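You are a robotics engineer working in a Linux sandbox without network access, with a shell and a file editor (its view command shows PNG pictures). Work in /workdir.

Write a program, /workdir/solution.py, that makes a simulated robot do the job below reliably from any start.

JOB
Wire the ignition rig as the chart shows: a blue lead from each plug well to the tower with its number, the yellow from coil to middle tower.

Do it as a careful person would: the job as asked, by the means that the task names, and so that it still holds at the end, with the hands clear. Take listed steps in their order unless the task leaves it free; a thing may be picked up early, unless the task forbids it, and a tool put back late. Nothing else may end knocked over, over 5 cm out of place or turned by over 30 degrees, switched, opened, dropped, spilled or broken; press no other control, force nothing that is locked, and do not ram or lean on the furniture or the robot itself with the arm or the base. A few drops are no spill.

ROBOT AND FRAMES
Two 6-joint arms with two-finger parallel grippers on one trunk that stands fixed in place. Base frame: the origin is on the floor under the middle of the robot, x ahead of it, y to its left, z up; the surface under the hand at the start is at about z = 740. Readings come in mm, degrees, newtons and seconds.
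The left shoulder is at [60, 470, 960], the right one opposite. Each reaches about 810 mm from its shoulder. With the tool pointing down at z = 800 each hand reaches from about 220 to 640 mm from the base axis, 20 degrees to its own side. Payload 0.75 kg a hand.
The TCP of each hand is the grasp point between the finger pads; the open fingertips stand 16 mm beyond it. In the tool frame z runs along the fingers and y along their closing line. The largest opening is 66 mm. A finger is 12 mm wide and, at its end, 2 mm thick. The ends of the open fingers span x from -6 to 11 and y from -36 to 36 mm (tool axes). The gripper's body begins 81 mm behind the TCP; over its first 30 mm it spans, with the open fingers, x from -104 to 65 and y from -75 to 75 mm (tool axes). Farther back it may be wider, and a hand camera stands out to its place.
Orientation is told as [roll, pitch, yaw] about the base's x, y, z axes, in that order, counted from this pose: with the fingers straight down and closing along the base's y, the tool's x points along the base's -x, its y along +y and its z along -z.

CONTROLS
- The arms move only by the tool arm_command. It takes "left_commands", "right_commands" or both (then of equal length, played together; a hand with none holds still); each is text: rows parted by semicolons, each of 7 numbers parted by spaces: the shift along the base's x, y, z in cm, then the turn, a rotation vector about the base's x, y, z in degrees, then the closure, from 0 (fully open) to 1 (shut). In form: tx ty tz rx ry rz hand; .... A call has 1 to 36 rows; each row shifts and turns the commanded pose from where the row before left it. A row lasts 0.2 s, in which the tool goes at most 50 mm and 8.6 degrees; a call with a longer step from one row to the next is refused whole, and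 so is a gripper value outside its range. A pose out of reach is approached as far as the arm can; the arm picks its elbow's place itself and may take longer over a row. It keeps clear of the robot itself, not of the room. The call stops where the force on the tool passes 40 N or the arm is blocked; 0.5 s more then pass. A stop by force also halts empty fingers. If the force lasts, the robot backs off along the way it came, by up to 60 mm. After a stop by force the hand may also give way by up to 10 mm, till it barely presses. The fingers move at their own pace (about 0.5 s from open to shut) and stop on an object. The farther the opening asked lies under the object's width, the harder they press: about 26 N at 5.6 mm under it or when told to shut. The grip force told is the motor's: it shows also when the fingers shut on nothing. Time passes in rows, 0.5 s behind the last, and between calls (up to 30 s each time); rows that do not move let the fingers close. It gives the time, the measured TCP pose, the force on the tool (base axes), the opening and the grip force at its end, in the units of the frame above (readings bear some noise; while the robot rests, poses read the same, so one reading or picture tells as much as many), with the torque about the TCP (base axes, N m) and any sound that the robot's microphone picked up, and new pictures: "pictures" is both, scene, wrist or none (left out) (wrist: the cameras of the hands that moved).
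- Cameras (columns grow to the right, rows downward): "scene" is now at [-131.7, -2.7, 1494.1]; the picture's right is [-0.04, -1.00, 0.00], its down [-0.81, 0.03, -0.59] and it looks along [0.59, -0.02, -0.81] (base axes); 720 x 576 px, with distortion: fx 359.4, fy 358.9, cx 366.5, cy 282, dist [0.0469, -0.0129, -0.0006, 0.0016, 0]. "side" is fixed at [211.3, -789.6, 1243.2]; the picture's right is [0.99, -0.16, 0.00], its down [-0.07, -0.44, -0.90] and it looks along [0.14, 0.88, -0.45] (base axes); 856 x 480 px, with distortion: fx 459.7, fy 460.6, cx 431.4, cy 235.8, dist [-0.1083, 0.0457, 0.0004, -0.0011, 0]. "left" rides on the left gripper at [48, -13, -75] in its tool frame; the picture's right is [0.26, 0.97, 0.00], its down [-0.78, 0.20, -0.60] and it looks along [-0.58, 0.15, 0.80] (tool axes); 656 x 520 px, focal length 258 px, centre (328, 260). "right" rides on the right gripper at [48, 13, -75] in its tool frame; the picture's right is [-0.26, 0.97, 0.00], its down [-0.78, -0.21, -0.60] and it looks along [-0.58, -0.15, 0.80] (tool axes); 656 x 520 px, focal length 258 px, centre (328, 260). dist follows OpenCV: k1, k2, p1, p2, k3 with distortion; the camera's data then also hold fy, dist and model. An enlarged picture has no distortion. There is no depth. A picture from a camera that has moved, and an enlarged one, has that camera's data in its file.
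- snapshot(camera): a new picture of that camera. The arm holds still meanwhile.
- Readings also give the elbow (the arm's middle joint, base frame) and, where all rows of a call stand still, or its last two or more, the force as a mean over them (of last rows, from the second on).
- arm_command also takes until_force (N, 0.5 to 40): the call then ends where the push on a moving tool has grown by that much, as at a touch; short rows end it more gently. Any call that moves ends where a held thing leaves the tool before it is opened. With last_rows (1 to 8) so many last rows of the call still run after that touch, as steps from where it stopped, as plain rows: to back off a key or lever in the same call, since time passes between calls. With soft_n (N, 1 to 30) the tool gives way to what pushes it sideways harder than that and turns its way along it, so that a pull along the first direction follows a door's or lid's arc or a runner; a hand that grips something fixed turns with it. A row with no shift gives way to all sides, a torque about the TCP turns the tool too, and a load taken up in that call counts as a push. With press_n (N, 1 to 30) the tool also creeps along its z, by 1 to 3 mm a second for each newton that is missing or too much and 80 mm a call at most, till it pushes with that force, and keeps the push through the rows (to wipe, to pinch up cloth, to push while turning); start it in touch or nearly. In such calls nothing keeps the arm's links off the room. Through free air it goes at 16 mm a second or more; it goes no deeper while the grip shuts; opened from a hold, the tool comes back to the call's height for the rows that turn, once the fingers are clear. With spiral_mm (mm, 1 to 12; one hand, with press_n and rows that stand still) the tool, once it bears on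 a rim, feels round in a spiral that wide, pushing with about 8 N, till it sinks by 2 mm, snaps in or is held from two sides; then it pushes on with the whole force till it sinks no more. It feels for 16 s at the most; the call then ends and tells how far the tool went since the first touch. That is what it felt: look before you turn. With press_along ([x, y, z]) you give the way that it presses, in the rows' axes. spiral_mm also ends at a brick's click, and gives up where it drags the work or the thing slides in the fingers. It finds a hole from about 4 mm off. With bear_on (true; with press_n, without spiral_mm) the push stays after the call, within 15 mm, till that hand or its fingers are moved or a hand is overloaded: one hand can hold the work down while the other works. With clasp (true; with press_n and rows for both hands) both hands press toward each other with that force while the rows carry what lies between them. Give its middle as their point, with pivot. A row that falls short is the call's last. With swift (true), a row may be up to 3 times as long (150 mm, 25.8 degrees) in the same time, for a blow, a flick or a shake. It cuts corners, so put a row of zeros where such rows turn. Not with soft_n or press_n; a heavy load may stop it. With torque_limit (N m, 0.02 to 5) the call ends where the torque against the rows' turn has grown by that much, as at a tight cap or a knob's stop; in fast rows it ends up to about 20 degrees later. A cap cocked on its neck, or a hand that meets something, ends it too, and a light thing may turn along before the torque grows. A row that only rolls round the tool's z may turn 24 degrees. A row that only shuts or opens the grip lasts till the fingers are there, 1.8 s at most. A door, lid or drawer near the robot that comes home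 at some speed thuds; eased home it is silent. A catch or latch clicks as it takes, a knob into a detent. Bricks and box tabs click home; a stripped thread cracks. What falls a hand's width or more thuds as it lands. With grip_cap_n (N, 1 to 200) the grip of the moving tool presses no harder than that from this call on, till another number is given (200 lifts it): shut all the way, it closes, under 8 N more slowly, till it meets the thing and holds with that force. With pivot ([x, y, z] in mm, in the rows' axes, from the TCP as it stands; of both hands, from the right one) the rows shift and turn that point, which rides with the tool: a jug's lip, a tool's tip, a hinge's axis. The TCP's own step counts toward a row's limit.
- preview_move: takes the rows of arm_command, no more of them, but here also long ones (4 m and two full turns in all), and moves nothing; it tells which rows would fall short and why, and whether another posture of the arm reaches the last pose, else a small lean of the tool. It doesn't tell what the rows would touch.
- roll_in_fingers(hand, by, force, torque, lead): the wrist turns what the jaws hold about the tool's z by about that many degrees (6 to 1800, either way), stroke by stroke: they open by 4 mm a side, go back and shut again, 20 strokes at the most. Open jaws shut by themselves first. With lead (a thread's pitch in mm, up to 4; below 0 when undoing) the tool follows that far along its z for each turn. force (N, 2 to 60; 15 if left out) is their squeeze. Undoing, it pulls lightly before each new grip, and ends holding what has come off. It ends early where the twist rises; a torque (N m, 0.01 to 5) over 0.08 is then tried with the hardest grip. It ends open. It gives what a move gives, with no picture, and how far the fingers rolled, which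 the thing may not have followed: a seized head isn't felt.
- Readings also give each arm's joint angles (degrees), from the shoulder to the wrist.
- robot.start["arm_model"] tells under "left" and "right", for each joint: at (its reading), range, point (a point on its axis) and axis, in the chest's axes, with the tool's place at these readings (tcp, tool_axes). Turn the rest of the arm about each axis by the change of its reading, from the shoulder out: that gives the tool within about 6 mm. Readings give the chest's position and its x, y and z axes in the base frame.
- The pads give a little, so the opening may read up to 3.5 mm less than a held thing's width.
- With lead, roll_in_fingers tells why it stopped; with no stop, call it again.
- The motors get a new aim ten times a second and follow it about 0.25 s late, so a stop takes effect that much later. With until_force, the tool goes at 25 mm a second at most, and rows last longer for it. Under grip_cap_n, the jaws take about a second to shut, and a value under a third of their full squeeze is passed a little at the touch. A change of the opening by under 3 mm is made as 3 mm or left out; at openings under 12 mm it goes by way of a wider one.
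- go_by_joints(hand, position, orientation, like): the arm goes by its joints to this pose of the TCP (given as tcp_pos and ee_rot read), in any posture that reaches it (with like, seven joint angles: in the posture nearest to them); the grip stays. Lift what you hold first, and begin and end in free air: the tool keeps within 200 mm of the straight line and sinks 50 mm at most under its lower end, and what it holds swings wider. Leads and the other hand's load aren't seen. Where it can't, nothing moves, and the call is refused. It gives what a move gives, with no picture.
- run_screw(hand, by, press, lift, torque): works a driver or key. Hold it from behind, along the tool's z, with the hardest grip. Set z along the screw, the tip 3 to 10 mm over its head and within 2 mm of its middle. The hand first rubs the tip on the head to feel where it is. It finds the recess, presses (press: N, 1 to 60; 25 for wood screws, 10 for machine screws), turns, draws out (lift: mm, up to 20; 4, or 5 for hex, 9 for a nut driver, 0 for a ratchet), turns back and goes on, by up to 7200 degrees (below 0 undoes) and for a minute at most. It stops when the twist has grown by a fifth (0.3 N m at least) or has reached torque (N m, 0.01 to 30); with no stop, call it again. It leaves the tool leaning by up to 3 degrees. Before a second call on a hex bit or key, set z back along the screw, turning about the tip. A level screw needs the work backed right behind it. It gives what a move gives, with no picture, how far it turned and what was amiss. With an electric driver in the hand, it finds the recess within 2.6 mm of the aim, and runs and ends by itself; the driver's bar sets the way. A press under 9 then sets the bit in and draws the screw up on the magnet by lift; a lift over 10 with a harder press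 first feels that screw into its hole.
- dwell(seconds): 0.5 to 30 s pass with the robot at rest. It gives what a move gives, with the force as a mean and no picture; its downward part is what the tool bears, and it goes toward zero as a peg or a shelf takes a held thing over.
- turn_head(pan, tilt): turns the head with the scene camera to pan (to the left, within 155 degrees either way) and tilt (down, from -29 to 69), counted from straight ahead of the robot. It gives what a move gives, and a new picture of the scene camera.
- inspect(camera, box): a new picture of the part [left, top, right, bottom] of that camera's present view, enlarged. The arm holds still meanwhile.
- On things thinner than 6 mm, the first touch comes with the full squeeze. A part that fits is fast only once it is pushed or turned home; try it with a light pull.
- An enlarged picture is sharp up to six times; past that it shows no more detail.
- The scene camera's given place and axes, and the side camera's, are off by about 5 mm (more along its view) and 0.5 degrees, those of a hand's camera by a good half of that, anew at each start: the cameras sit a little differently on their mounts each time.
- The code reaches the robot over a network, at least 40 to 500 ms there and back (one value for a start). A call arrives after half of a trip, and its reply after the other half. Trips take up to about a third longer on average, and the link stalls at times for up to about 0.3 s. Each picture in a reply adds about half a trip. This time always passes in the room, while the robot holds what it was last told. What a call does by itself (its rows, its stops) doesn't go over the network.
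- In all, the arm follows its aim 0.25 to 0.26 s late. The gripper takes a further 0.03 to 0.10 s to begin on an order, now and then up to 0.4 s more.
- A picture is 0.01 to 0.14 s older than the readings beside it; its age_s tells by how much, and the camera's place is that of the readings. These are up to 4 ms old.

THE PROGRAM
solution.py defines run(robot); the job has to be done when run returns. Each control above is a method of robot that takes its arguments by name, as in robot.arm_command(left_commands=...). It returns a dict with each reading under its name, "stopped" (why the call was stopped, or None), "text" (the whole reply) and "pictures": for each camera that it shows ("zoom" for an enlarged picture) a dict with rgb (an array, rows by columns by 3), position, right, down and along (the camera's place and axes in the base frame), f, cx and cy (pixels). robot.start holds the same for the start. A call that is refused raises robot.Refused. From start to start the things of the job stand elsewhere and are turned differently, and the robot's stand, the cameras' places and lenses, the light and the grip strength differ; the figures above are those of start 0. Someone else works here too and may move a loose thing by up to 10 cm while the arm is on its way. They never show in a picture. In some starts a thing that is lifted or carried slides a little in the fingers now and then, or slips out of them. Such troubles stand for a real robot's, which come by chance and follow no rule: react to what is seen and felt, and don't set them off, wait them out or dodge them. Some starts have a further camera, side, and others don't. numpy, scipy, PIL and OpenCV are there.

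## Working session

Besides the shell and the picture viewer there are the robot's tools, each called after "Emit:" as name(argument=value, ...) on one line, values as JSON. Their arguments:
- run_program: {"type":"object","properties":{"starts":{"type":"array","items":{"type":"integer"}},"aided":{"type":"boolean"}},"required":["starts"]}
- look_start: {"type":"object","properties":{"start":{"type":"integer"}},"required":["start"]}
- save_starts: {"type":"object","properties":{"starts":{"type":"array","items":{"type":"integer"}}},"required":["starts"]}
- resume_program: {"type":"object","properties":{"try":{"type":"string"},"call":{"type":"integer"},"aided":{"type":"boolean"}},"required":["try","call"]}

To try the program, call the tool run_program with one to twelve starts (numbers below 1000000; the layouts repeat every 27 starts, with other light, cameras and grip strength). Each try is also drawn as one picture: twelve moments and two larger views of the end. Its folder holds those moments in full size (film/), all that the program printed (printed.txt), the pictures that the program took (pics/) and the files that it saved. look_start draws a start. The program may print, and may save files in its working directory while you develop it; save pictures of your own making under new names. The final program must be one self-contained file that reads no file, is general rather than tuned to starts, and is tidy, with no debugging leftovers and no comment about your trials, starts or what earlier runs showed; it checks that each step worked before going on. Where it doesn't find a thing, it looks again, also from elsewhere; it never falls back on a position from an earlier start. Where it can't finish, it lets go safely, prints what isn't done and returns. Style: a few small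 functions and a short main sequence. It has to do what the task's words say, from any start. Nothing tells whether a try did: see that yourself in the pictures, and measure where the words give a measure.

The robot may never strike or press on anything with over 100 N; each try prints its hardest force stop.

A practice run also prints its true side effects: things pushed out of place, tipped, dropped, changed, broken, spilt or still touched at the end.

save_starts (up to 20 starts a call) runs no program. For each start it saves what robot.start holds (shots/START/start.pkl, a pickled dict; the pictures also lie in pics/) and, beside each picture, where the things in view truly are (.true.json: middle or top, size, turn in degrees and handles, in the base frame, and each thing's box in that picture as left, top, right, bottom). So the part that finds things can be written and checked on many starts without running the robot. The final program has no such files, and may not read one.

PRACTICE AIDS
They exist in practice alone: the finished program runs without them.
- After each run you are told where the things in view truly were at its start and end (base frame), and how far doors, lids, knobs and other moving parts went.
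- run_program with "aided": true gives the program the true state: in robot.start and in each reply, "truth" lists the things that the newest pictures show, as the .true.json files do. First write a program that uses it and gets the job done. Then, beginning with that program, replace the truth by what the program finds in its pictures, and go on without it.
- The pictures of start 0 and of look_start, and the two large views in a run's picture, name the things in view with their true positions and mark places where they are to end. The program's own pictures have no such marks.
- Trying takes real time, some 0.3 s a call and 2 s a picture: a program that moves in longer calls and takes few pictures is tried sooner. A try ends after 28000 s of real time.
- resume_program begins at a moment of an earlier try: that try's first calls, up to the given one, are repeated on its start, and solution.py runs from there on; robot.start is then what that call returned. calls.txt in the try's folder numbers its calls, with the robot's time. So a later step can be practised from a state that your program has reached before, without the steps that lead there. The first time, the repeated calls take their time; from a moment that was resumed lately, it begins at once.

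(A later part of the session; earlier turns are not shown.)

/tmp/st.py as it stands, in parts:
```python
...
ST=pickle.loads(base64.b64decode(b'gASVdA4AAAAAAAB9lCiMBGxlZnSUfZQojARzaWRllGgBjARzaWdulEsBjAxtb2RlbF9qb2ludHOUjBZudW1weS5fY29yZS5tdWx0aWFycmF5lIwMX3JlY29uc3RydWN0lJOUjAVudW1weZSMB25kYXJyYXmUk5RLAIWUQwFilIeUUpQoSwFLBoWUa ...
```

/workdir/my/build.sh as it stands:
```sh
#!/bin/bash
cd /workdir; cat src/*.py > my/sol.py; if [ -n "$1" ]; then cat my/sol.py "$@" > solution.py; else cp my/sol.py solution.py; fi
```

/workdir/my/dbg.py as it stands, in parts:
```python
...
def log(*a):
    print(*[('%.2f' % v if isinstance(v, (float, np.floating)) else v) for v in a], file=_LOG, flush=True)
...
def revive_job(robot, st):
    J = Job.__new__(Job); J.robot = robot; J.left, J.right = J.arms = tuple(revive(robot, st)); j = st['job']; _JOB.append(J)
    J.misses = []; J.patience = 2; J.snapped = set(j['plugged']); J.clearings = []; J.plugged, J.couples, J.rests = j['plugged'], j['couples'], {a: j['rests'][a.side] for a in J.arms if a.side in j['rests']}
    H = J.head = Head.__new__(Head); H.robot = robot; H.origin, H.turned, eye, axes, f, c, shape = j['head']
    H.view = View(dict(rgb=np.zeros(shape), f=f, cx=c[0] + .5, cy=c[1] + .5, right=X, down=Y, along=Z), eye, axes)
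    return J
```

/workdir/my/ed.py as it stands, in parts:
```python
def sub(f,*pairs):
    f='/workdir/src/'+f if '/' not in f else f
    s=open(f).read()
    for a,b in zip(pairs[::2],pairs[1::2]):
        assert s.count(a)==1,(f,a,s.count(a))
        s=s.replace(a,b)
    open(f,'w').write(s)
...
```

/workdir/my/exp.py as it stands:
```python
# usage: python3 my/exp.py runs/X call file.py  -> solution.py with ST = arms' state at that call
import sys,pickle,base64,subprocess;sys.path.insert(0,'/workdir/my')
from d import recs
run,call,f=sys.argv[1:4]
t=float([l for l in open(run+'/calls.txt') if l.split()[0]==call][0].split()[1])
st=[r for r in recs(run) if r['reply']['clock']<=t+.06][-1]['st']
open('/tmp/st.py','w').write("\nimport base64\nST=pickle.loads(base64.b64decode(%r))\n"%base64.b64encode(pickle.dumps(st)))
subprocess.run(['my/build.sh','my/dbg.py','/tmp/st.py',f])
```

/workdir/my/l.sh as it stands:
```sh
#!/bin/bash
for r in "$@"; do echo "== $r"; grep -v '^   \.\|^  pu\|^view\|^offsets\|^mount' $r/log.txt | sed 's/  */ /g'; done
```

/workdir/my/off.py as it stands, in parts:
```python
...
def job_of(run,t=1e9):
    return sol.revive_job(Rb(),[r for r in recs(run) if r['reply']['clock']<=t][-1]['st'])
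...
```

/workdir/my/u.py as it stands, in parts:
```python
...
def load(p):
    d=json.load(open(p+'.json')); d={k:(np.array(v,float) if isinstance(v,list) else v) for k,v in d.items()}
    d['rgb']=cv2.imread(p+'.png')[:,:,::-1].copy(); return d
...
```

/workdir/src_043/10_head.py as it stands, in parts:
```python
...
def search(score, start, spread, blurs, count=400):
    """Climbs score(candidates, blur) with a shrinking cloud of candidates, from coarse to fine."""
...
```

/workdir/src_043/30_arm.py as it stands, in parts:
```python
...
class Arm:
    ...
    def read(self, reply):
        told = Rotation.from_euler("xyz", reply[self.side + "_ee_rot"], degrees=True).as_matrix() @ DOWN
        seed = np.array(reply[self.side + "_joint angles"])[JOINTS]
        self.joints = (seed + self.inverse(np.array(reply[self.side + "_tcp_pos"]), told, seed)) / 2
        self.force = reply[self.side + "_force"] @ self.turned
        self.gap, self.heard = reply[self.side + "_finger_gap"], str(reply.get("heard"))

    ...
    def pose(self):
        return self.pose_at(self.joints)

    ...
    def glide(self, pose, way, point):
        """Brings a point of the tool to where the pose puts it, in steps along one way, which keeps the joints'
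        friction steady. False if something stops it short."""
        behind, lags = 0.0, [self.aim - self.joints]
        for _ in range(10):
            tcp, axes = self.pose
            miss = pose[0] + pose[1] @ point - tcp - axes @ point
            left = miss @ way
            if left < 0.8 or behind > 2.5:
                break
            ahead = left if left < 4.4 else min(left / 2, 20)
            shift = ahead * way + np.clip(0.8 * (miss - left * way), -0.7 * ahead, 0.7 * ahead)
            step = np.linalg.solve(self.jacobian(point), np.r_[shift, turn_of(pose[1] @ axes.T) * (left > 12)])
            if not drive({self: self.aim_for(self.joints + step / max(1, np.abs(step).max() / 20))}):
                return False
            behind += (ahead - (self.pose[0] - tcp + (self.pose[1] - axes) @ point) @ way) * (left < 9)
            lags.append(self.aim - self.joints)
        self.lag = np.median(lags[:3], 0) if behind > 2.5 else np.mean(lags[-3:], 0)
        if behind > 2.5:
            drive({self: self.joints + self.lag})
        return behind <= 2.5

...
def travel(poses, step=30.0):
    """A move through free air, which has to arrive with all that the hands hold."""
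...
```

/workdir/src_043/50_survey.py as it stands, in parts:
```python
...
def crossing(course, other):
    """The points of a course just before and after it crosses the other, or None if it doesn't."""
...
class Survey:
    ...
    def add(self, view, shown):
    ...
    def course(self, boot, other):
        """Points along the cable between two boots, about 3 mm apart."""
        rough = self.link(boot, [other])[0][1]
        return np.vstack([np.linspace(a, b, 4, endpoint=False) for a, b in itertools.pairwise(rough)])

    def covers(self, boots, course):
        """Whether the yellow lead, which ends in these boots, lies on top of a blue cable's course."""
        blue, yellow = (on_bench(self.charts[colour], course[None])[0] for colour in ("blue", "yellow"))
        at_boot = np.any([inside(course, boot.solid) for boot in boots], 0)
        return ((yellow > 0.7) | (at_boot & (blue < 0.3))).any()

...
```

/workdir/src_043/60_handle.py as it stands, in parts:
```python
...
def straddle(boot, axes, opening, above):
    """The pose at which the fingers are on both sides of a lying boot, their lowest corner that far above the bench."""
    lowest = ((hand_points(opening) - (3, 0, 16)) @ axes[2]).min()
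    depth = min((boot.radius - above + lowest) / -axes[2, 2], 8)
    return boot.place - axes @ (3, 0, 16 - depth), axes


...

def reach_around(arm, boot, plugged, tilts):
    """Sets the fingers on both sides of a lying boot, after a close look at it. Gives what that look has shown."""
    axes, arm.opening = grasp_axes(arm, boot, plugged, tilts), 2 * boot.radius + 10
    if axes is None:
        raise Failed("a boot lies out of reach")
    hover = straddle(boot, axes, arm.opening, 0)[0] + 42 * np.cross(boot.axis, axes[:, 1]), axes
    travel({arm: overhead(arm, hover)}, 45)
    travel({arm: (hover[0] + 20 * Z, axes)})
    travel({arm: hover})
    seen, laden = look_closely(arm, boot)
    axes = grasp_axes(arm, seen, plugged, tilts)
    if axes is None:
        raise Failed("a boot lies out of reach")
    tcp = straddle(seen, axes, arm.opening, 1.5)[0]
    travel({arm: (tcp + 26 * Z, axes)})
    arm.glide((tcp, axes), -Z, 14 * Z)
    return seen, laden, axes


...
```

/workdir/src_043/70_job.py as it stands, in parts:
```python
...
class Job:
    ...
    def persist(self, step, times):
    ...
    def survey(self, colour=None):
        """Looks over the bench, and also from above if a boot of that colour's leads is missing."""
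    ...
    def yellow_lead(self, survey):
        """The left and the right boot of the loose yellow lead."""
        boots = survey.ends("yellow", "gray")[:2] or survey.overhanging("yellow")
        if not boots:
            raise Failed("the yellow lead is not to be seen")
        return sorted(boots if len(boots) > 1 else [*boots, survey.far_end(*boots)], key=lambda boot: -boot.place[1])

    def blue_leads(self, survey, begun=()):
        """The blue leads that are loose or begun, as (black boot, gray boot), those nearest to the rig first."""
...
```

View /workdir/my/b.png

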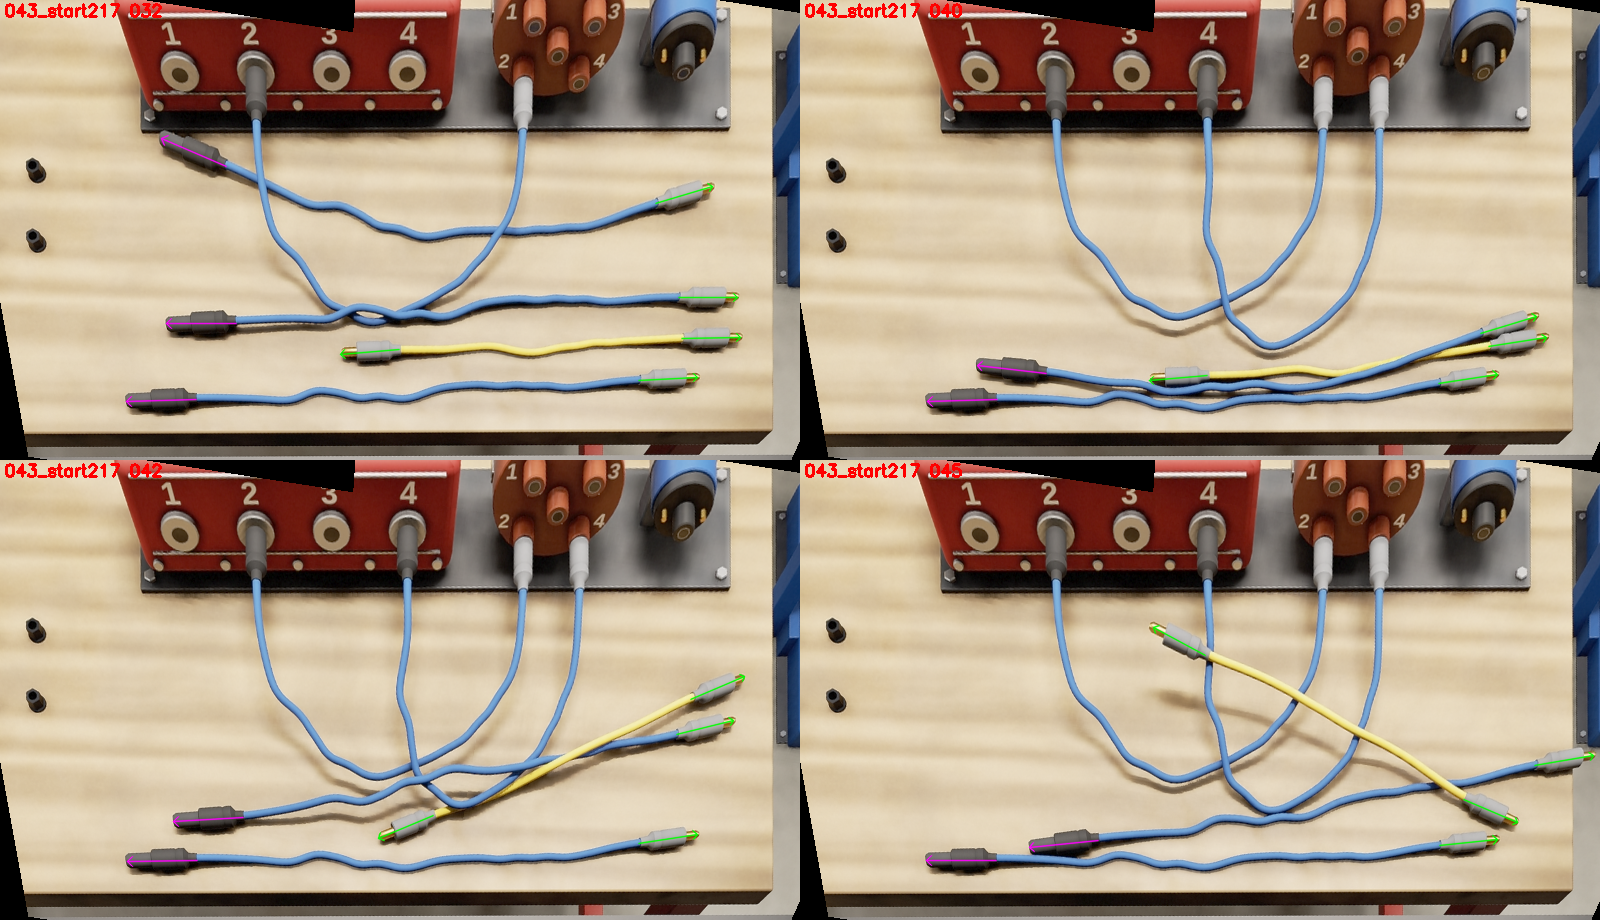

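View /workdir/my/a.png

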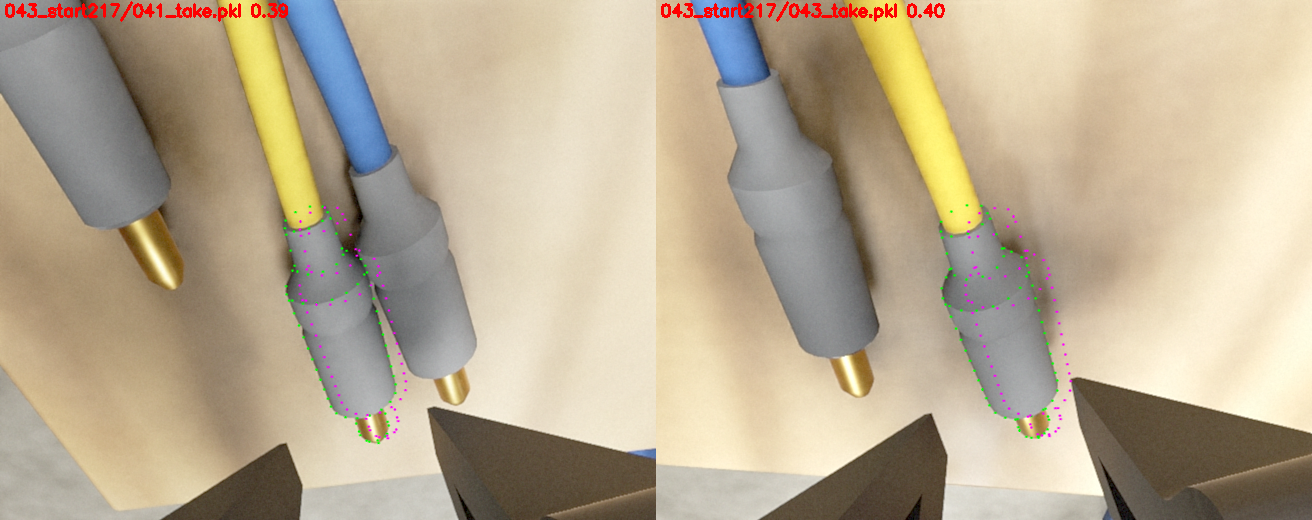

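```bash
cd /workdir; for s in 244 148 157; do echo == $s; sed 's/  */ /g' runs/043_start$s/log.txt | grep -B14 '^TROUBLE' | cut -c1-130; done; my/l.sh runs/043_start190 | grep -B12 '^TROUBLE' | grep -v '^laden\|^doubts' | cut -c1-200
```

```text
== 244
take 33 left black [-34. 333.6 9.7] off [-5.9 -1.4 1.6] yaw 79 pitch 0 q 0.39 [0.52, 0.09, -0.85]
 . 466.7 l [-40.7 331.5 50.6] lag [ 0.1 1.5 -0.6 0.4 0.7 0.1] F [-4.3 3.8 1.6] gap 30.10 
 . 467.9 l [-40.6 333.2 38.5] lag [ 0.2 1.5 -0.6 0.4 0.2 0.1] F [-2.9 3.1 2.4] gap 30.10 
 . 468.9 l [-41.3 332.2 31.5] lag [ 0.2 1.5 -0.4 0.2 0. 0.6] F [-2.8 2.8 2.1] gap 30.10 
 . 470.0 l [-40.8 331.3 28.9] lag [ 0.2 1.6 -0.6 0.4 0.3 0.2] F [-1.6 1.1 2.6] gap 30.10 
 . 471.0 l [-41.5 331.1 27.5] lag [-0. 1.8 0.2 0.6 -0.1 -0.1] F [ 0.3 -0.4 5.8] gap 30.10 
 . 472.0 l [-41.3 331. 28. ] lag [ 0.2 1.6 -0.6 0.5 0.2 0.3] F [-2.8 3.7 4.7] gap 29.90 
laden False True [ 42. 45. 85.6 -44.8 46.1 156.5]
 . 473.2 l [-42.1 330.7 27.6] lag [ 0.1 1.6 -0.6 0.1 0.2 0.3] F [-2.5 2.2 1.4] gap 20.00 
 . 474.3 l [-40.9 330.2 25.6] lag [-0.3 2. -0.5 -0.2 0.1 0.3] F [-3.9 0.3 3.9] gap 20.20 
 . 475.4 l [-40.7 330.3 25.2] lag [-0.7 2.3 0. 0.4 -0.1 0.2] F [-7.5 -1.6 16.2] gap 20.20 
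 . 476.4 l [-40.8 329.8 25.6] lag [-0.3 2. -0.5 0.2 0. 0.4] F [-5.8 1.2 8.5] gap 20.50 
 . 477.5 l [-40.1 329.9 24.9] lag [-0.3 1.9 -0.5 0.3 0.2 0.4] F [-2.5 1.1 6.2] gap 11.00 
held [ 1.1 1.6 17.6] 11.00
TROUBLE the fingers hold a boot by its top only
== 148
 . 110.9 r [-45.3 -92.7 80.7] lag [-0.2 1.4 0.3 -0. -0.4 -0.3] F [1. 0.4 1. ] gap 27.40 
 . 111.7 r [-44.7 -93. 58.7] lag [-0.1 1.2 0.2 0.1 0.1 -0.1] F [1. 1.8 2.1] gap 27.40 
take 15 right gray [-34. -84.5 10.2] off [-2.7 1.2 2. ] yaw -90 pitch 0 q 0.34 [0.26, 0.07, -0.96]
 . 113.4 r [-39.4 -87.9 47.9] lag [ 0.1 1.2 -0.7 0.2 0.5 -0. ] F [-4.9 -3.9 0.5] gap 27.40 
 . 114.1 r [-39.4 -87.8 36.4] lag [-0. 1.3 -0.8 0.6 0.2 -0.5] F [-2.1 -3.3 2.5] gap 27.40 
 . 114.9 r [-38.6 -86.8 30.5] lag [-0.1 1.5 -1. 0.7 0.6 -0.4] F [-2.2 -1.3 2.1] gap 27.40 
 . 115.7 r [-38.1 -86.6 29.9] lag [-0.1 1.8 -0.1 0.6 0.3 -0.5] F [-1.3 -0.6 6.5] gap 27.40 
 . 116.4 r [-37.7 -86.7 30.1] lag [-0. 1.3 -0.8 0.8 0.5 -0.6] F [-4.3 -3. 4.8] gap 27.40 
laden False True [ 40.6 34.2 102.4 -28.3 29.8 150.1]
 . 117.2 r [-38. -86.5 29.6] lag [ 0.1 1.3 -0.7 0.2 0.5 -0.1] F [-5. -4.9 1. ] gap 18.20 
 . 118.0 r [-37.3 -86.1 28.3] lag [-0.3 2.1 -0.2 0.6 0.4 -0.3] F [-5.8 -1.1 16.4] gap 18.80 
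 . 118.7 r [-37.1 -86.3 28.4] lag [-0.1 1.7 -0.4 0.7 0.4 -0.2] F [-7.8 -4.3 13.2] gap 18.80 
 . 119.7 r [-36.5 -85.9 28. ] lag [-0.1 1.6 -0.4 0.7 0.7 -0.5] F [-3.8 -3. 7.4] gap 9.80 
held [ 1.7 -3.6 18.1] 9.80
TROUBLE the fingers hold a boot by its top only
== 157
take 14 left gray [-77. 164.2 12.5] off [-7.3 0.8 4.1] yaw 80 pitch -3 q 0.40 [0.21, 0.28, -0.94]
 . 130.7 l [-81.2 167.1 32.6] lag [-0.2 -0.4 -1.4 0.1 1.5 -0.4] F [-5.4 7.2 0.7] gap 26.90 
 . 131.7 l [-79.1 164.8 27.5] lag [-0.2 -0.4 -1.6 -0. 1.6 -0.4] F [-6.9 9.4 0.7] gap 26.90 
 . 132.8 l [-77.8 164.2 25.6] lag [-0.1 -0.5 -1.2 -0. 1.2 -0.3] F [-7.7 10.5 4.1] gap 27.10 
 . 133.9 l [-77.7 164. 25.8] lag [-0.1 -0.3 -1.4 -0. 1.2 -0.3] F [-5.6 6.3 3.5] gap 27.10 
 . 135.0 l [-77.3 163.6 26. ] lag [-0.1 -0.4 -0.9 -0. 0.5 0.2] F [-9.7 12.2 6. ] gap 27.60 
 . 136.1 l [-77.7 163.8 25.5] lag [-0.1 -0.4 -1.5 -0.1 1.5 -0.1] F [ 1.7 -3.8 7. ] gap 27.40 
laden False True [ 51.4 56.8 57.1 -13.2 74.7 137.7]
 . 137.3 l [-77.4 163.7 25.5] lag [-0.1 -0.4 -1.5 -0.1 1.6 -0. ] F [ 2. -3.4 4.3] gap 20.70 
 . 138.6 l [-77.4 163.6 25.3] lag [-0.1 0.1 -1.3 -0.1 1.7 0.1] F [ 0.6 -3.3 9. ] gap 20.70 
 . 139.7 l [-77.5 163.7 25.7] lag [-0.1 -0. -0.6 -0.1 1.1 0.1] F [-0.9 -0.3 5.7] gap 20.70 
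 . 140.9 l [-77.6 164. 25.7] lag [-0.1 -0.1 -1.2 -0.1 1.4 0. ] F [0. 0.6 6. ] gap 20.70 
 . 147.0 l [-77.2 164.3 25.8] lag [-0.2 0.1 -1.6 0.1 1.7 -0. ] F [ 2.8 -7.2 10.7] gap 17.70 
held [ 3.7 0.4 12.7] 17.70
TROUBLE the fingers have missed a boot
check 2
survey 37 2 bg(-69,-142)-76 bg(-169,-161)-89 yg(-207,-166)-88 bg(-248,-124)-87 yg(-222,163)94 bb(-270,366)91 bb(-27,335)68 bb(-200,328)90
take 38 left black [-30.8 333.6 10.4] off [-3.5 -1.6 2.2] yaw 69 pitch 1 q 0.42 [0.53, 0.01, -0.85]
held [ 1.5 2.6 15.6] 11.20
take 39 right gray [ -74.2 -142.9 9.9] off [-4.6 -0.2 1.8] yaw -77 pitch 1 q 0.40 [0.06, -0.34, -0.94]
held [ 3. -0.5 10.7] 10.00
sight 40 tower 4 held [ 4. -0.9 9.9] tilt 21 dtip [ 1.1 -1. -0.5] 0.35 socket [ 0.5 -1.3 0.6] 0.22 gap 15.50
SNAP 11 [14.6 -0.1 -1.1] [15.8 -0.2 -0.9]
sight 41 well 4 held [ 2. 1.2 15.9] tilt -26 dtip [ 4. 0.6 -29.1] 0.29 socket [-0.9 -5. -5.6] 0.18 gap 17.20
TROUBLE a boot sits badly in the fingers
```

```bash
cd /workdir; cat > my/t35.py <<'E'
import glob,re,numpy as np
A=[];B=[]
for f in glob.glob('runs/0[34][37]*/log.txt'):
    L=open(f).read().split('\n')
    F=lambda l:[float(x) for x in re.search(r'F \[([^\]]*)\]',l).group(1).split()]
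    for i,l in enumerate(L):
        if l.startswith('sight'):
            A+= [F(k)[0] for k in L[i-4:i+3] if k.startswith('   .')]
        if l.startswith('take'):
            B+= [F(k)[2] for k in L[i+1:i+4] if k.startswith('   .')]
print(len(A),np.percentile(A,[0,.1,.5,1,5,50]));print(len(B),np.percentile(B,[50,95,99,99.5,99.9,100]))
E
python3 my/t35.py; grep -h '^held' runs/0[34][37]*/log.txt | sed 's/[][]/ /g' | awk '{print int($4)}' | sort -n | uniq -c | tr '\n' ';'
```

```text
2365 [-9.6    -7.1272 -6.4    -6.2    -5.7    -4.4   ]
1320 [ 1.6     2.7     4.081   5.8405 14.024  16.5   ]
      1 6;      2 7;     35 8;     97 9;    127 10;     78 11;     47 12;     23 13;     10 14;      6 15;      5 16;      2 17;      1 18;      1 21;
```

```bash
cd /workdir; cat > /tmp/e.py <<'E'
import sys;sys.path.insert(0,'/workdir/my')
from ed import *
sub('30_arm.py','''            behind += (ahead - (self.pose[0] - tcp + (self.pose[1] - axes) @ point) @ way) * (left < 9)
''','''            if left < 9 or self.force @ way < -12:
                behind += ahead - (self.pose[0] - tcp + (self.pose[1] - axes) @ point) @ way
''')
sub('60_handle.py','''    tcp = straddle(seen, axes, arm.opening, 1.5)[0]
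    travel({arm: (tcp + 26 * Z, axes)})
    arm.glide((tcp, axes), -Z, 14 * Z)
    return seen, laden, axes
''','''    if descend(arm, seen, axes) > 9:
        arm.opening = 2 * seen.radius + 2  # closer fingers wedge a neighbouring boot aside
        descend(arm, seen, axes)
    return seen, laden, axes
''','''def reach_around(''','''def descend(arm, boot, axes):
    """Lowers the fingers over a lying boot. Gives how far they have stopped short."""
    tcp = straddle(boot, axes, arm.opening, 1.5)[0]
    travel({arm: (tcp + 26 * Z, axes)})
    arm.glide((tcp, axes), -Z, 14 * Z)
    log('short', arm.pose[0] - tcp)  # DEBUG
    return arm.pose[0][2] - tcp[2]


def reach_around(''')
E
python3 /tmp/e.py; grep -n ' 5[78][0-9]\.' runs/043_start217/calls.txt | tr '\n' ';'; cat > my/e33.py <<'E'
def run(robot):
    J = revive_job(robot, ST); J.snapped.add('well 4')
    J.persist(J.wire_next, 1)
    J.survey('blue')
E
```

```text
407:407 570.4 s arm_command;408:408 572.7 s arm_command;409:409 573.5 s arm_command;410:410 574.5 s arm_command;411:411 576.0 s arm_command;412:412 577.0 s arm_command;413:413 580.0 s arm_command;414:414 580.1 s inspect;415:415 580.4 s inspect;416:416 580.6 s inspect;417:417 583.2 s inspect;418:418 588.3 s arm_command;419:419 589.7 s arm_command;
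```

```bash
cd /workdir; python3 my/exp.py runs/043_start217 413 my/e33.py
```

```text
(no output)
```

Emit:
resume_program(try="043_start217", call=413)

```text
start 217: the program ran to its end; ended at 671 s after 63 calls; force stops 2, the hardest at 40 N; side effects: none; picture: runs/044_start217/film.png
truly, at the start (base frame, mm): ignition lead middle [283.0, -52.0, 745.0]; plug boot middle [273.0, 203.0, 749.0], turned -174.0 degrees; tower boot middle [293.0, -301.0, 748.0], turned 2.0 degrees; ignition lead middle [349.0, 64.0, 745.0]; plug boot middle [369.0, 317.0, 749.0], turned -11.0 degrees; tower boot middle [364.0, -184.0, 748.0], turned 13.0 degrees; ignition lead middle [415.0, -103.0, 749.0]; plug boot middle [526.0, 122.0, 759.0], turned -82.0 degrees; tower boot middle [372.0, -345.0, 748.0], turned 180.0 degrees; ignition lead middle [510.0, -91.0, 745.0]; plug boot middle [508.0, 164.0, 749.0], turned 4.0 degrees; tower boot middle [479.0, -337.0, 748.0], turned 168.0 degrees; coil lead middle [594.0, -108.0, 768.0]; tower boot middle [466.0, -3.0, 749.0], turned -137.0 degrees; tower boot middle [727.0, -185.0, 830.0], turned 67.0 degrees; flange nut middle [435.0, 330.0, 746.0], turned -90.0 degrees
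truly, at the end (base frame, mm): ignition lead middle [276.0, -52.0, 745.0]; plug boot middle [273.0, 203.0, 749.0], turned -178.0 degrees; tower boot middle [293.0, -301.0, 748.0], turned -172.0 degrees; ignition lead middle [325.0, -308.0, 741.0]; plug boot middle [318.0, -57.0, 750.0], turned -2.0 degrees; tower boot middle [334.0, -523.0, 647.0], turned 125.0 degrees; ignition lead middle [411.0, -23.0, 777.0]; plug boot middle [536.0, 100.0, 802.0], turned 91.0 degrees; tower boot middle [530.0, -149.0, 792.0], turned 97.0 degrees; ignition lead middle [402.0, -119.0, 776.0]; plug boot middle [536.0, -40.0, 802.0], turned -91.0 degrees; tower boot middle [530.0, -201.0, 792.0], turned -106.0 degrees; coil lead middle [441.0, -279.0, 780.0]; tower boot middle [421.0, -440.0, 736.0], turned 45.0 degrees; tower boot middle [530.0, -175.0, 818.0], turned -90.0 degrees; large tappet middle [310.0, 435.0, 754.0], turned -90.0 degrees
```

```bash
cd /workdir; sed 's/  */ /g' runs/044_start217/log.txt | cut -c1-150 | head -64; tail -1 runs/044_start217/log.txt
```

```text
check 4
survey 1 2 bb(-241,316)83 bb(-270,366)91 bg(-249,-122)-81 yg(-247,155)95 yg(-212,-172)-81 bg(-196,-163)-73
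 . 588.1 r [-215.7 -174.9 174.9] lag [-0.6 0.2 0.9 1. -2.5 -0.6] F [-0.4 -0.6 1.5] gap 27.50 
 . 589.7 r [-211.9 -171.2 80.3] lag [-0.3 1.3 0.3 0.3 0.2 -0.4] F [0.9 1.3 1.6] gap 27.50 
 . 590.5 r [-214.2 -173. 59.8] lag [-0.2 1.3 0.1 0.1 -0.2 -0. ] F [0.6 0.6 2.2] gap 27.50 
take 2 right gray [-215.3 -171.7 9.4] off [-2.7 0.7 1.1] yaw -81 pitch 1 q 0.38 [0.05, -0.34, -0.94]
 . 592.1 r [-215.9 -171.1 47.6] lag [ 0.3 1.4 0.3 -0.4 -0.3 0.3] F [ 0.2 -0.7 2.5] gap 27.50 
 . 592.9 r [-215.8 -170.8 35. ] lag [ 0.2 1.7 0.1 -0.1 -0.2 -0.2] F [0.3 0.6 5.8] gap 27.40 
 . 593.7 r [-217.4 -171.5 29.9] lag [-0.2 2.2 -0.9 -0.2 -0.5 -0.3] F [-7.6 -3.6 11.6] gap 26.50 
 . 594.6 r [-218. -172. 27.2] lag [-0.2 2.6 -1.2 -0.4 -1. -0.2] F [-12.4 -2.9 22. ] gap 25.80 
EVENT 595.8 {'stopped': 'stopped in row 1 (right hand): the force on the tool passed its limit at 40 N (the readings are from after the stop); the com
 . 595.8 r [-216.3 -171.2 28. ] lag [0. 0. 0. 0. 0. 0.] F [-5.4 -0.5 11.6] gap 26.20 {'stopped': 'stopped in row 1 (right hand): the force on the tool
short [-0.8 -0.6 7.4]
laden False True [ 30.8 21.5 130.1 -31.2 41.5 131.5]
 . 596.8 r [-215. -171.8 28.1] lag [ 0. -0. -0. 0.6 0.1 -0.3] F [ 0.1 -0.6 0.5] gap 18.20 
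 . 597.6 r [-216.6 -171.5 21.3] lag [ 0.2 0.8 -0.4 0.5 0.2 -0.3] F [-2.2 -2.4 8.7] gap 18.20 
 . 598.4 r [-216.4 -171.5 21.3] lag [ 0.2 1.1 -0.7 0.5 0.1 -0.2] F [-6. -6. 11.9] gap 17.90 
 . 599.2 r [-216. -171.4 21.5] lag [ 0.2 1.3 -0.7 0.4 -0.2 -0.2] F [-9.2 -5.1 18. ] gap 17.20 
 . 600.0 r [-215.8 -171.4 21.3] lag [ 0.2 1.6 -0.8 0.3 -0.7 -0.1] F [-10.9 -6.9 24.3] gap 17.00 
 . 600.9 r [-215.6 -171.4 21.2] lag [ 0.3 1.8 -0.8 0.3 -0.9 0.1] F [-13.4 -7.3 27.3] gap 16.70 
 . 601.7 r [-215.5 -171.4 21.2] lag [ 0.3 2.1 -1. 0.4 -1. -0.2] F [-14.6 -10.4 33. ] gap 16.70 
 . 602.5 r [-216.2 -171.4 21.3] lag [ 0.1 0.8 -0.4 0.4 -0.1 -0.3] F [-5.2 -3.3 20.1] gap 17.30 
 . 603.7 r [-214.7 -171.1 21.4] lag [ 0. 0.7 -0.4 1. 0.1 -0.7] F [-0.2 -1.6 8.5] gap 10.00 
held [ 4.1 0.9 11.2] 10.00
 . 605.1 r [-215.4 -208.8 66.6] lag [-0.9 -1.9 0.7 -0.5 0.5 0.1] F [ 3.2 1.8 -3.5] gap 9.90 
 . 608.9 r [-232.9 -226.2 378.4] lag [ 0.3 -1.6 -0.4 0.1 0.2 0.1] F [-1.1 0.2 -2.5] gap 10.00 
 . 612.8 r [-128.3 -120. 371.7] lag [ 0.7 -0.1 0. -0.8 -0.9 0.3] F [-3.4 -1.4 -3.3] gap 10.00 
 . 616.2 r [-97.8 9.7 327.1] lag [ 0.4 -0.2 -0.5 -0.3 -0.1 -0.4] F [-6.1 -3.3 -3.3] gap 10.00 
 . 617.8 r [-88.7 40.3 248.5] lag [ 0.2 -0.4 0.9 -0.2 -0.6 -0.1] F [1.2 1.2 1.9] gap 10.00 
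 . 619.4 r [-85.8 74.8 163.9] lag [ 0.6 -0. -0.4 -0.1 0. 1. ] F [ 0.4 -0.5 1.7] gap 10.00 
 . 620.6 r [-81.5 71.5 108.4] lag [-0.4 -0.4 1.2 0.5 -0.4 -0.6] F [ 1.3 -0.1 1.2] gap 10.00 
 . 622.9 r [-78.5 20. 113.4] lag [-0.5 -0.8 0.4 2.2 -0.8 -1.9] F [ 5.4 2.9 -1.3] gap 10.00 
 . 625.1 r [-75.4 -2.7 145.5] lag [-0.1 -2.1 0.2 1.6 -0.8 -0.2] F [ 0.3 -3.4 -5.6] gap 10.00 
 . 626.7 r [-80.1 -0.2 94. ] lag [-0.4 2. -0.6 0.5 0.4 -1.1] F [ 0.3 -0.3 1.3] gap 10.00 
 . 627.5 r [-64.9 1.5 92.2] lag [-0.4 1.2 -0.2 -0.2 -0.6 -0.1] F [-4.3 -4.1 0.5] gap 10.00 
 . 628.4 r [-54.7 0.3 90.9] lag [-0.3 1. 0.1 -0.6 -1. 0. ] F [-4.2 -3.7 0.7] gap 14.80 
 . 629.2 r [-49.2 0.7 91.1] lag [-0.3 0.9 -0. -0.5 -0.2 0.1] F [-4.4 -4.7 -0.1] gap 15.10 
 . 630.0 r [-44.9 1.1 91.1] lag [-0.5 0.7 0.2 -0.2 -0.4 -0.4] F [-5.1 -4.7 -0.4] gap 15.10 
 . 630.8 r [-44.9 1. 91. ] lag [-0.5 0.7 0.2 -0.2 -0.3 -0.4] F [-4.9 -3.1 0.3] gap 15.10 
sight 3 tower middle held [ 4.2 -0.6 10.2] tilt 21 dtip [ 0.1 -0.5 -1.1] 0.34 socket [ 0.3 -0. -0.1] 0.20 gap 15.10
 . 632.3 r [-39.8 1. 91.1] lag [-0.4 0.6 0.4 -0.2 -0.3 -0.4] F [-4.6 -5. 0.4] gap 15.10 
 . 633.1 r [-37.2 0.8 90.8] lag [-0.5 0.7 0.3 -0.2 -0.4 -0.5] F [-4.7 -4.8 -0.7] gap 15.10 
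 . 634.0 r [-36.4 0.2 90.3] lag [-0.5 0.7 0.2 -0.2 -0.3 -0.4] F [-3.4 -3. 0. ] gap 15.10 
 . 634.8 r [-32.5 0.1 91.1] lag [-0.5 0.7 0.2 -0.2 -0.3 -0.3] F [-4.8 -4.1 -0.7] gap 15.10 
 . 635.6 r [-30.2 1. 91.2] lag [-0.6 0.8 0.2 -0.2 -0.4 -0.6] F [-8.7 -6.6 2.7] gap 15.10 
 . 637.8 r [-27.3 0.3 91.4] lag [-1.1 0.3 0.2 -1.1 -0.6 0.5] F [-7.9 -0.2 0.1] gap 15.10 
 push 8 [7.1 0.1 0.7] [-0.3 0.4] [-0.1 -0.2 0.6] [-7.9 -0.2 0.1]
 . 640.2 r [-25.4 0.7 91.5] lag [-1.3 0.2 0.5 -1.3 -1.2 0.5] F [-10.6 -2.1 -1.9] gap 15.10 
 push 8 [9. 0.3 0.7] [0.1 0.6] [-0.2 0.1 0.5] [-10.6 -2.1 -1.9]
 . 642.5 r [-24.6 0.9 91.4] lag [-1.3 0.2 0.3 -1.5 -1.2 0.3] F [-15. -4.6 2.3] gap 15.30 
 push 8 [9.8 0.4 0.4] [0.4 0.4] [-0. 0.3 0.2] [-15. -4.6 2.3]
 . 644.7 r [-22.5 1. 91.7] lag [-1.6 0.1 0.3 -1.7 -1.3 0.2] F [-14.4 -0.8 2. ] gap 15.30 
 push 11 [11.8 0.5 0.8] [0.5 0.7] [0. 0.1 0.1] [-14.4 -0.8 2. ]
 . 646.9 r [-21.3 0.7 91.4] lag [-1.6 0.2 0. -1.5 -1.2 0. ] F [-16. -2.8 3. ] gap 15.10 
 push 11 [13.1 0.2 0.6] [0.2 0.4] [-0.1 0.1 0.2] [-16. -2.8 3. ]
 . 649.1 r [-19.4 0.9 91.5] lag [-1.6 0.1 0.3 -1.5 -1.3 -0. ] F [-16.7 -3.9 3.3] gap 15.30 {'heard': 'snap'}
 push 11 [14.9 0.3 0.7] [0.3 0.6] [-0.1 0.1 0.1] [-16.7 -3.9 3.3]
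 . 651.4 r [-19.4 1.1 91.3] lag [-1.8 0.3 -0.1 -1.7 -1.5 0.1] F [-20.7 -5.4 3.9] gap 15.10 
SNAP 11 [14.9 0.3 0.7] [14.9 0.5 0.3]
 . 652.2 r [-19.4 1.1 91.8] lag [-0.4 -0.5 0.7 -0.3 -0.5 -0.3] F [-4.3 -2.2 3.9] gap 15.10 
 . 653.2 r [-19.4 1.1 91.8] lag [-0.4 -0.5 0.7 -0.3 -0.5 -0.3] F [ 0.3 0.3 -0.9] gap 27.40 
 . 654.6 r [-27.9 1.3 135.8] lag [ 0.3 -1.4 0.9 -0.4 -0.1 0.3] F [ 2.8 1.9 -1.8] gap 27.40 
 . 655.7 r [-25.5 2.9 176.5] lag [ 0.1 -1.7 0.8 0.1 -0.5 -0. ] F [-1. -0.2 -3. ] gap 27.40 
 . 657.9 r [-214.5 -243.3 275.1] lag [-0.4 0. 1.7 -0.6 -0.8 -0.3] F [4.1 1.5 1. ] gap 27.40 
survey 4 4 bb(-270,366)90 bg(-249,-122)-81 bb(-227,106)89
```

```bash
cd /workdir; cat > /tmp/e.py <<'E'
import sys;sys.path.insert(0,'/workdir/my')
from ed import *
sub('30_arm.py','''            if left < 9 or self.force @ way < -12:
                behind += ahead - (self.pose[0] - tcp + (self.pose[1] - axes) @ point) @ way
''','''            behind += (ahead - (self.pose[0] - tcp + (self.pose[1] - axes) @ point) @ way) * (left < 9)
            barred = behind > 2.5 or self.force @ way < -14
''',
'''        behind, lags = 0.0, [self.aim - self.joints]''','''        behind, barred, lags = 0.0, False, [self.aim - self.joints]''',
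'''left < 0.8 or behind > 2.5:''','''left < 0.8 or barred:''',
'''0) if behind > 2.5 else''','''0) if barred else''',
'''        if behind > 2.5:
''','''        if barred:
''','''return behind <= 2.5''','''return not barred''')
E
python3 /tmp/e.py; my/build.sh my/dbg.py; cat my/off.py; cat > my/t36.py <<'E'
import sys,glob,pickle;sys.path.insert(0,'/workdir/my')
from d import *;from off import *
from multiprocessing import Pool
def f(fn):
    d=pickle.load(open(fn,'rb'))
    if len(d['plugged'])!=4: return None
    J,S=job_of(fn)
    try: left,right=J.yellow_lead(S)
    except Exception as e: return fn,'none'
    Yc=S.course(right,left);out=[]
    for lead in J.blue_leads(S):
        c=S.course(*lead);gap=np.linalg.norm((c[:,None]-Yc)[...,:2],axis=-1).min()
        out.append((round(gap),crossing(Yc,c) is not None,bool(S.covers((left,right),c))))
    return fn,out
F=sorted(glob.glob('runs/0[34][237]*/*survey.pkl'))
with Pool(4) as p: R=[r for r in p.map(f,F) if r]
print(len(R))
for fn,o in R:
    if o=='none' or any(x[1] or x[0]<6 for x in o): print(fn[5:],o)
E
```

```text
# offline job from a run's record
import sys,os;sys.path.insert(0,'/workdir/my')
from d import *;import sol;from sol import *
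os.chdir('/tmp');exec(open('/workdir/my/dbg.py').read(),sol.__dict__);os.chdir('/workdir')
sol.log=lambda *a:print(*a);sol.dump=lambda *a,**k:0
class Rb:
    def preview_move(self,**k): return {}
def job_of(run,t=1e9):
    return sol.revive_job(Rb(),[r for r in recs(run) if r['reply']['clock']<=t][-1]['st'])
def survey_of(f):
    d=undump(f);S=Survey(d['v'].eye,d['plugged'])
    for v,s in zip(d['views'],d['shown']): S.add(v,np.unpackbits(s)[:BENCH[...,0].size].reshape(BENCH.shape[:2])>0)
    return S
```

```bash
cd /workdir; sed -i "s|    J,S=job_of(fn)|    sol.log=lambda *a:0;J=job_of(os.path.dirname(fn));S=survey_of(fn);J.plugged=d['plugged'];J.couples=[]|" my/t36.py; time python3 my/t36.py 2>&1 | tail -30
```

```text
72
037_start153/025_survey.pkl [(16, False, False), (1, True, True)]
043_start217/040_survey.pkl [(0, True, False), (24, False, False)]
043_start217/042_survey.pkl [(1, True, True), (46, False, False)]
043_start217/045_survey.pkl [(1, True, True), (50, False, False)]
real	3m28.236s
user	6m32.287s
sys	0m5.695s
```

```bash
cd /workdir; tail -12 runs/044_start217/calls.txt | tr '\n' ';'; cat > my/e33.py <<'E'
def run(robot):
    J = revive_job(robot, ST); J.snapped.update(('well 4', 'tower middle'))
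    J.persist(J.wire_next, 12)
    J.survey('blue')
    print(len(J.plugged))
E
python3 my/exp.py runs/044_start217 476 my/e33.py
```

```text
465 653.2 s arm_command;466 654.6 s arm_command;467 655.7 s arm_command;468 657.9 s arm_command;469 658.1 s inspect;470 659.6 s inspect;471 662.5 s arm_command;472 662.6 s snapshot;473 665.8 s arm_command;474 667.7 s arm_command;475 667.8 s snapshot;476 671.0 s arm_command;
```

Emit:
resume_program(try="044_start217", call=476)

```text
start 217: the program ran to its end; ended at 1096 s after 377 calls; force stops 2, the hardest at 40 N; side effects: none; picture: runs/045_start217/film.png
truly, at the start (base frame, mm): ignition lead middle [283.0, -52.0, 745.0]; plug boot middle [273.0, 203.0, 749.0], turned -174.0 degrees; tower boot middle [293.0, -301.0, 748.0], turned 2.0 degrees; ignition lead middle [349.0, 64.0, 745.0]; plug boot middle [369.0, 317.0, 749.0], turned -11.0 degrees; tower boot middle [364.0, -184.0, 748.0], turned 13.0 degrees; ignition lead middle [415.0, -103.0, 749.0]; plug boot middle [526.0, 122.0, 759.0], turned -82.0 degrees; tower boot middle [372.0, -345.0, 748.0], turned 180.0 degrees; ignition lead middle [510.0, -91.0, 745.0]; plug boot middle [508.0, 164.0, 749.0], turned 4.0 degrees; tower boot middle [479.0, -337.0, 748.0], turned 168.0 degrees; coil lead middle [594.0, -108.0, 768.0]; tower boot middle [466.0, -3.0, 749.0], turned -137.0 degrees; tower boot middle [727.0, -185.0, 830.0], turned 67.0 degrees; flange nut middle [435.0, 330.0, 746.0], turned -90.0 degrees
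truly, at the end (base frame, mm): ignition lead middle [427.0, 10.0, 805.0]; plug boot middle [536.0, 170.0, 802.0], turned 85.0 degrees; tower boot middle [530.0, -148.0, 844.0], turned 99.0 degrees; ignition lead middle [407.0, -87.0, 814.0]; plug boot middle [536.0, 30.0, 802.0], turned -91.0 degrees; tower boot middle [530.0, -201.0, 844.0], turned -89.0 degrees; ignition lead middle [411.0, -23.0, 776.0]; plug boot middle [536.0, 100.0, 802.0], turned 89.0 degrees; tower boot middle [530.0, -149.0, 792.0], turned 99.0 degrees; ignition lead middle [402.0, -118.0, 775.0]; plug boot middle [536.0, -40.0, 802.0], turned -90.0 degrees; tower boot middle [530.0, -201.0, 792.0], turned -104.0 degrees; coil lead middle [440.0, -235.0, 801.0]; tower boot middle [530.0, -295.0, 802.0], turned 89.0 degrees; tower boot middle [530.0, -175.0, 818.0], turned -93.0 degrees; large tappet middle [310.0, 435.0, 754.0], turned -90.0 degrees
Setback: a boot sits badly in the fingers.
10
```

```bash
cd /workdir; my/l.sh runs/045_start217 | grep -v '^laden\|^short' | cut -c1-170 | head -60
```

```text
== runs/045_start217
check 5
survey 1 2 bb(-270,366)90 bg(-249,-122)-81 bb(-226,110)89
take 2 right gray [-119.5 -259.9 -1.3] off [ 0.4 -4.4 -1.5] yaw -90 pitch -14 q 0.40 [-0.01, -0.1, -0.99]
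held [ 3.3 -1.5 9.1] 10.00
sight 3 coil held [ 3.7 -0.5 8.5] tilt 22 dtip [ 0.7 -0.8 0.2] 0.35 socket [0.1 0.3 0.9] 0.15 gap 15.30
SNAP 14 [15.4 -0.3 -0.8] [16.7 -0.2 -2. ]
check 6
survey 4 4 bb(-270,366)90 bg(-249,-122)-81 bb(-228,111)89
doubts [[-2.0], [18.0]]
take 5 left black [-271.9 366.1 9.8] off [-1.5 -0.8 1.2] yaw 92 pitch 1 q 0.44 [-0.0, 0.33, -0.94]
held [ 2.4 0. 10.1] 11.40
take 6 right gray [-252.7 -122.7 9.5] off [-3.1 -0. 1.2] yaw -82 pitch 1 q 0.40 [0.05, -0.33, -0.94]
held [ 3.4 0.6 11. ] 10.40
sight 7 tower 1 held [ 3.4 -0.6 10.3] tilt 20 dtip [-0. -1.1 -0.9] 0.33 socket [0.2 0.1 0.2] 0.24 gap 15.50
SNAP 11 [14.9 0. -0.7] [15.1 0.3 -0.7]
sight 8 well 1 held [3. 1. 9.8] tilt 20 dtip [ 0.6 1.1 -0.2] 0.34 socket [ 0.5 -0.3 0.3] 0.19 gap 17.50
SNAP 14 [26.4 0.9 -1. ] [26.2 0.6 -2.2]
check 8
survey 9 4 bb(-227,111)89
doubts [[]]
tug left (array([-85., 430., 0.]), 90)
take 10 left black [-228. 110.4 9.6] off [-0.1 -0.8 1. ] yaw 89 pitch 1 q 0.39 [0.09, 0.0, -1.0]
held [ 2.7 1.6 12.1] 11.20
EVENT 887.9 {'stopped': 'stopped in row 11 (left hand): the force on the tool passed its limit at 40 N (the readings are from after the stop); the commanded pose is now t
check 8
survey 11 4 bb(-211,225)85
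doubts [[]]
take 12 right gray [-228.2 -264.1 -1.2] off [1.8 6.1 6.5] yaw -90 pitch -26 q 0.24 [0.0, 0.0, -1.0]
held [ 2.7 -0.7 9.3] 8.80
take 13 left black [-215.1 224.3 10.8] off [-3.3 -1.4 1.9] yaw 85 pitch 5 q 0.43 [0.03, 0.4, -0.92]
held [ 1.6 0.7 12.2] 11.20
sight 14 tower 3 held [ 3.7 -0.4 2.5] tilt -3 dtip [ -1. -1.3 -20.4] 0.27 socket [ 0. -0. 0.] 0.00 gap 8.70
TROUBLE a boot sits badly in the fingers
check 8
survey 15 2 bb(-213,401)88 bg(-194,-88)-83
doubts [[2.5]]
take 16 left black [-216. 400.3 10.2] off [-2.2 -1. 1.7] yaw 91 pitch 5 q 0.44 [0.01, 0.37, -0.93]
held [3.2 0.5 9.9] 11.20
take 17 right gray [-197.9 -87.5 9.6] off [-3.2 0.9 1.2] yaw -83 pitch 0 q 0.40 [0.01, -0.34, -0.94]
held [ 4.9 -0.1 10.7] 10.20
sight 18 tower 3 held [ 4.9 -0.6 10. ] tilt 22 dtip [ 0.1 -0.7 -0.4] 0.38 socket [0. 0.2 0.8] 0.25 gap 15.10
SNAP 14 [15.4 0.2 -0.6] [15.7 -0. -0.8]
sight 19 well 3 held [3.4 1. 8.9] tilt 20 dtip [ 0.4 1.4 -0.4] 0.31 socket [ 0.4 -0.4 0.6] 0.18 gap 17.20
SNAP 14 [26.6 0.3 -2.7] [27. 0.4 -3.2]
check 10
survey 20 2 
```

```bash
cd /workdir; my/build.sh my/dbg.py; awk 'length>120 && !/# DEBUG$/' my/sol.py
```

```text
(no output)
```

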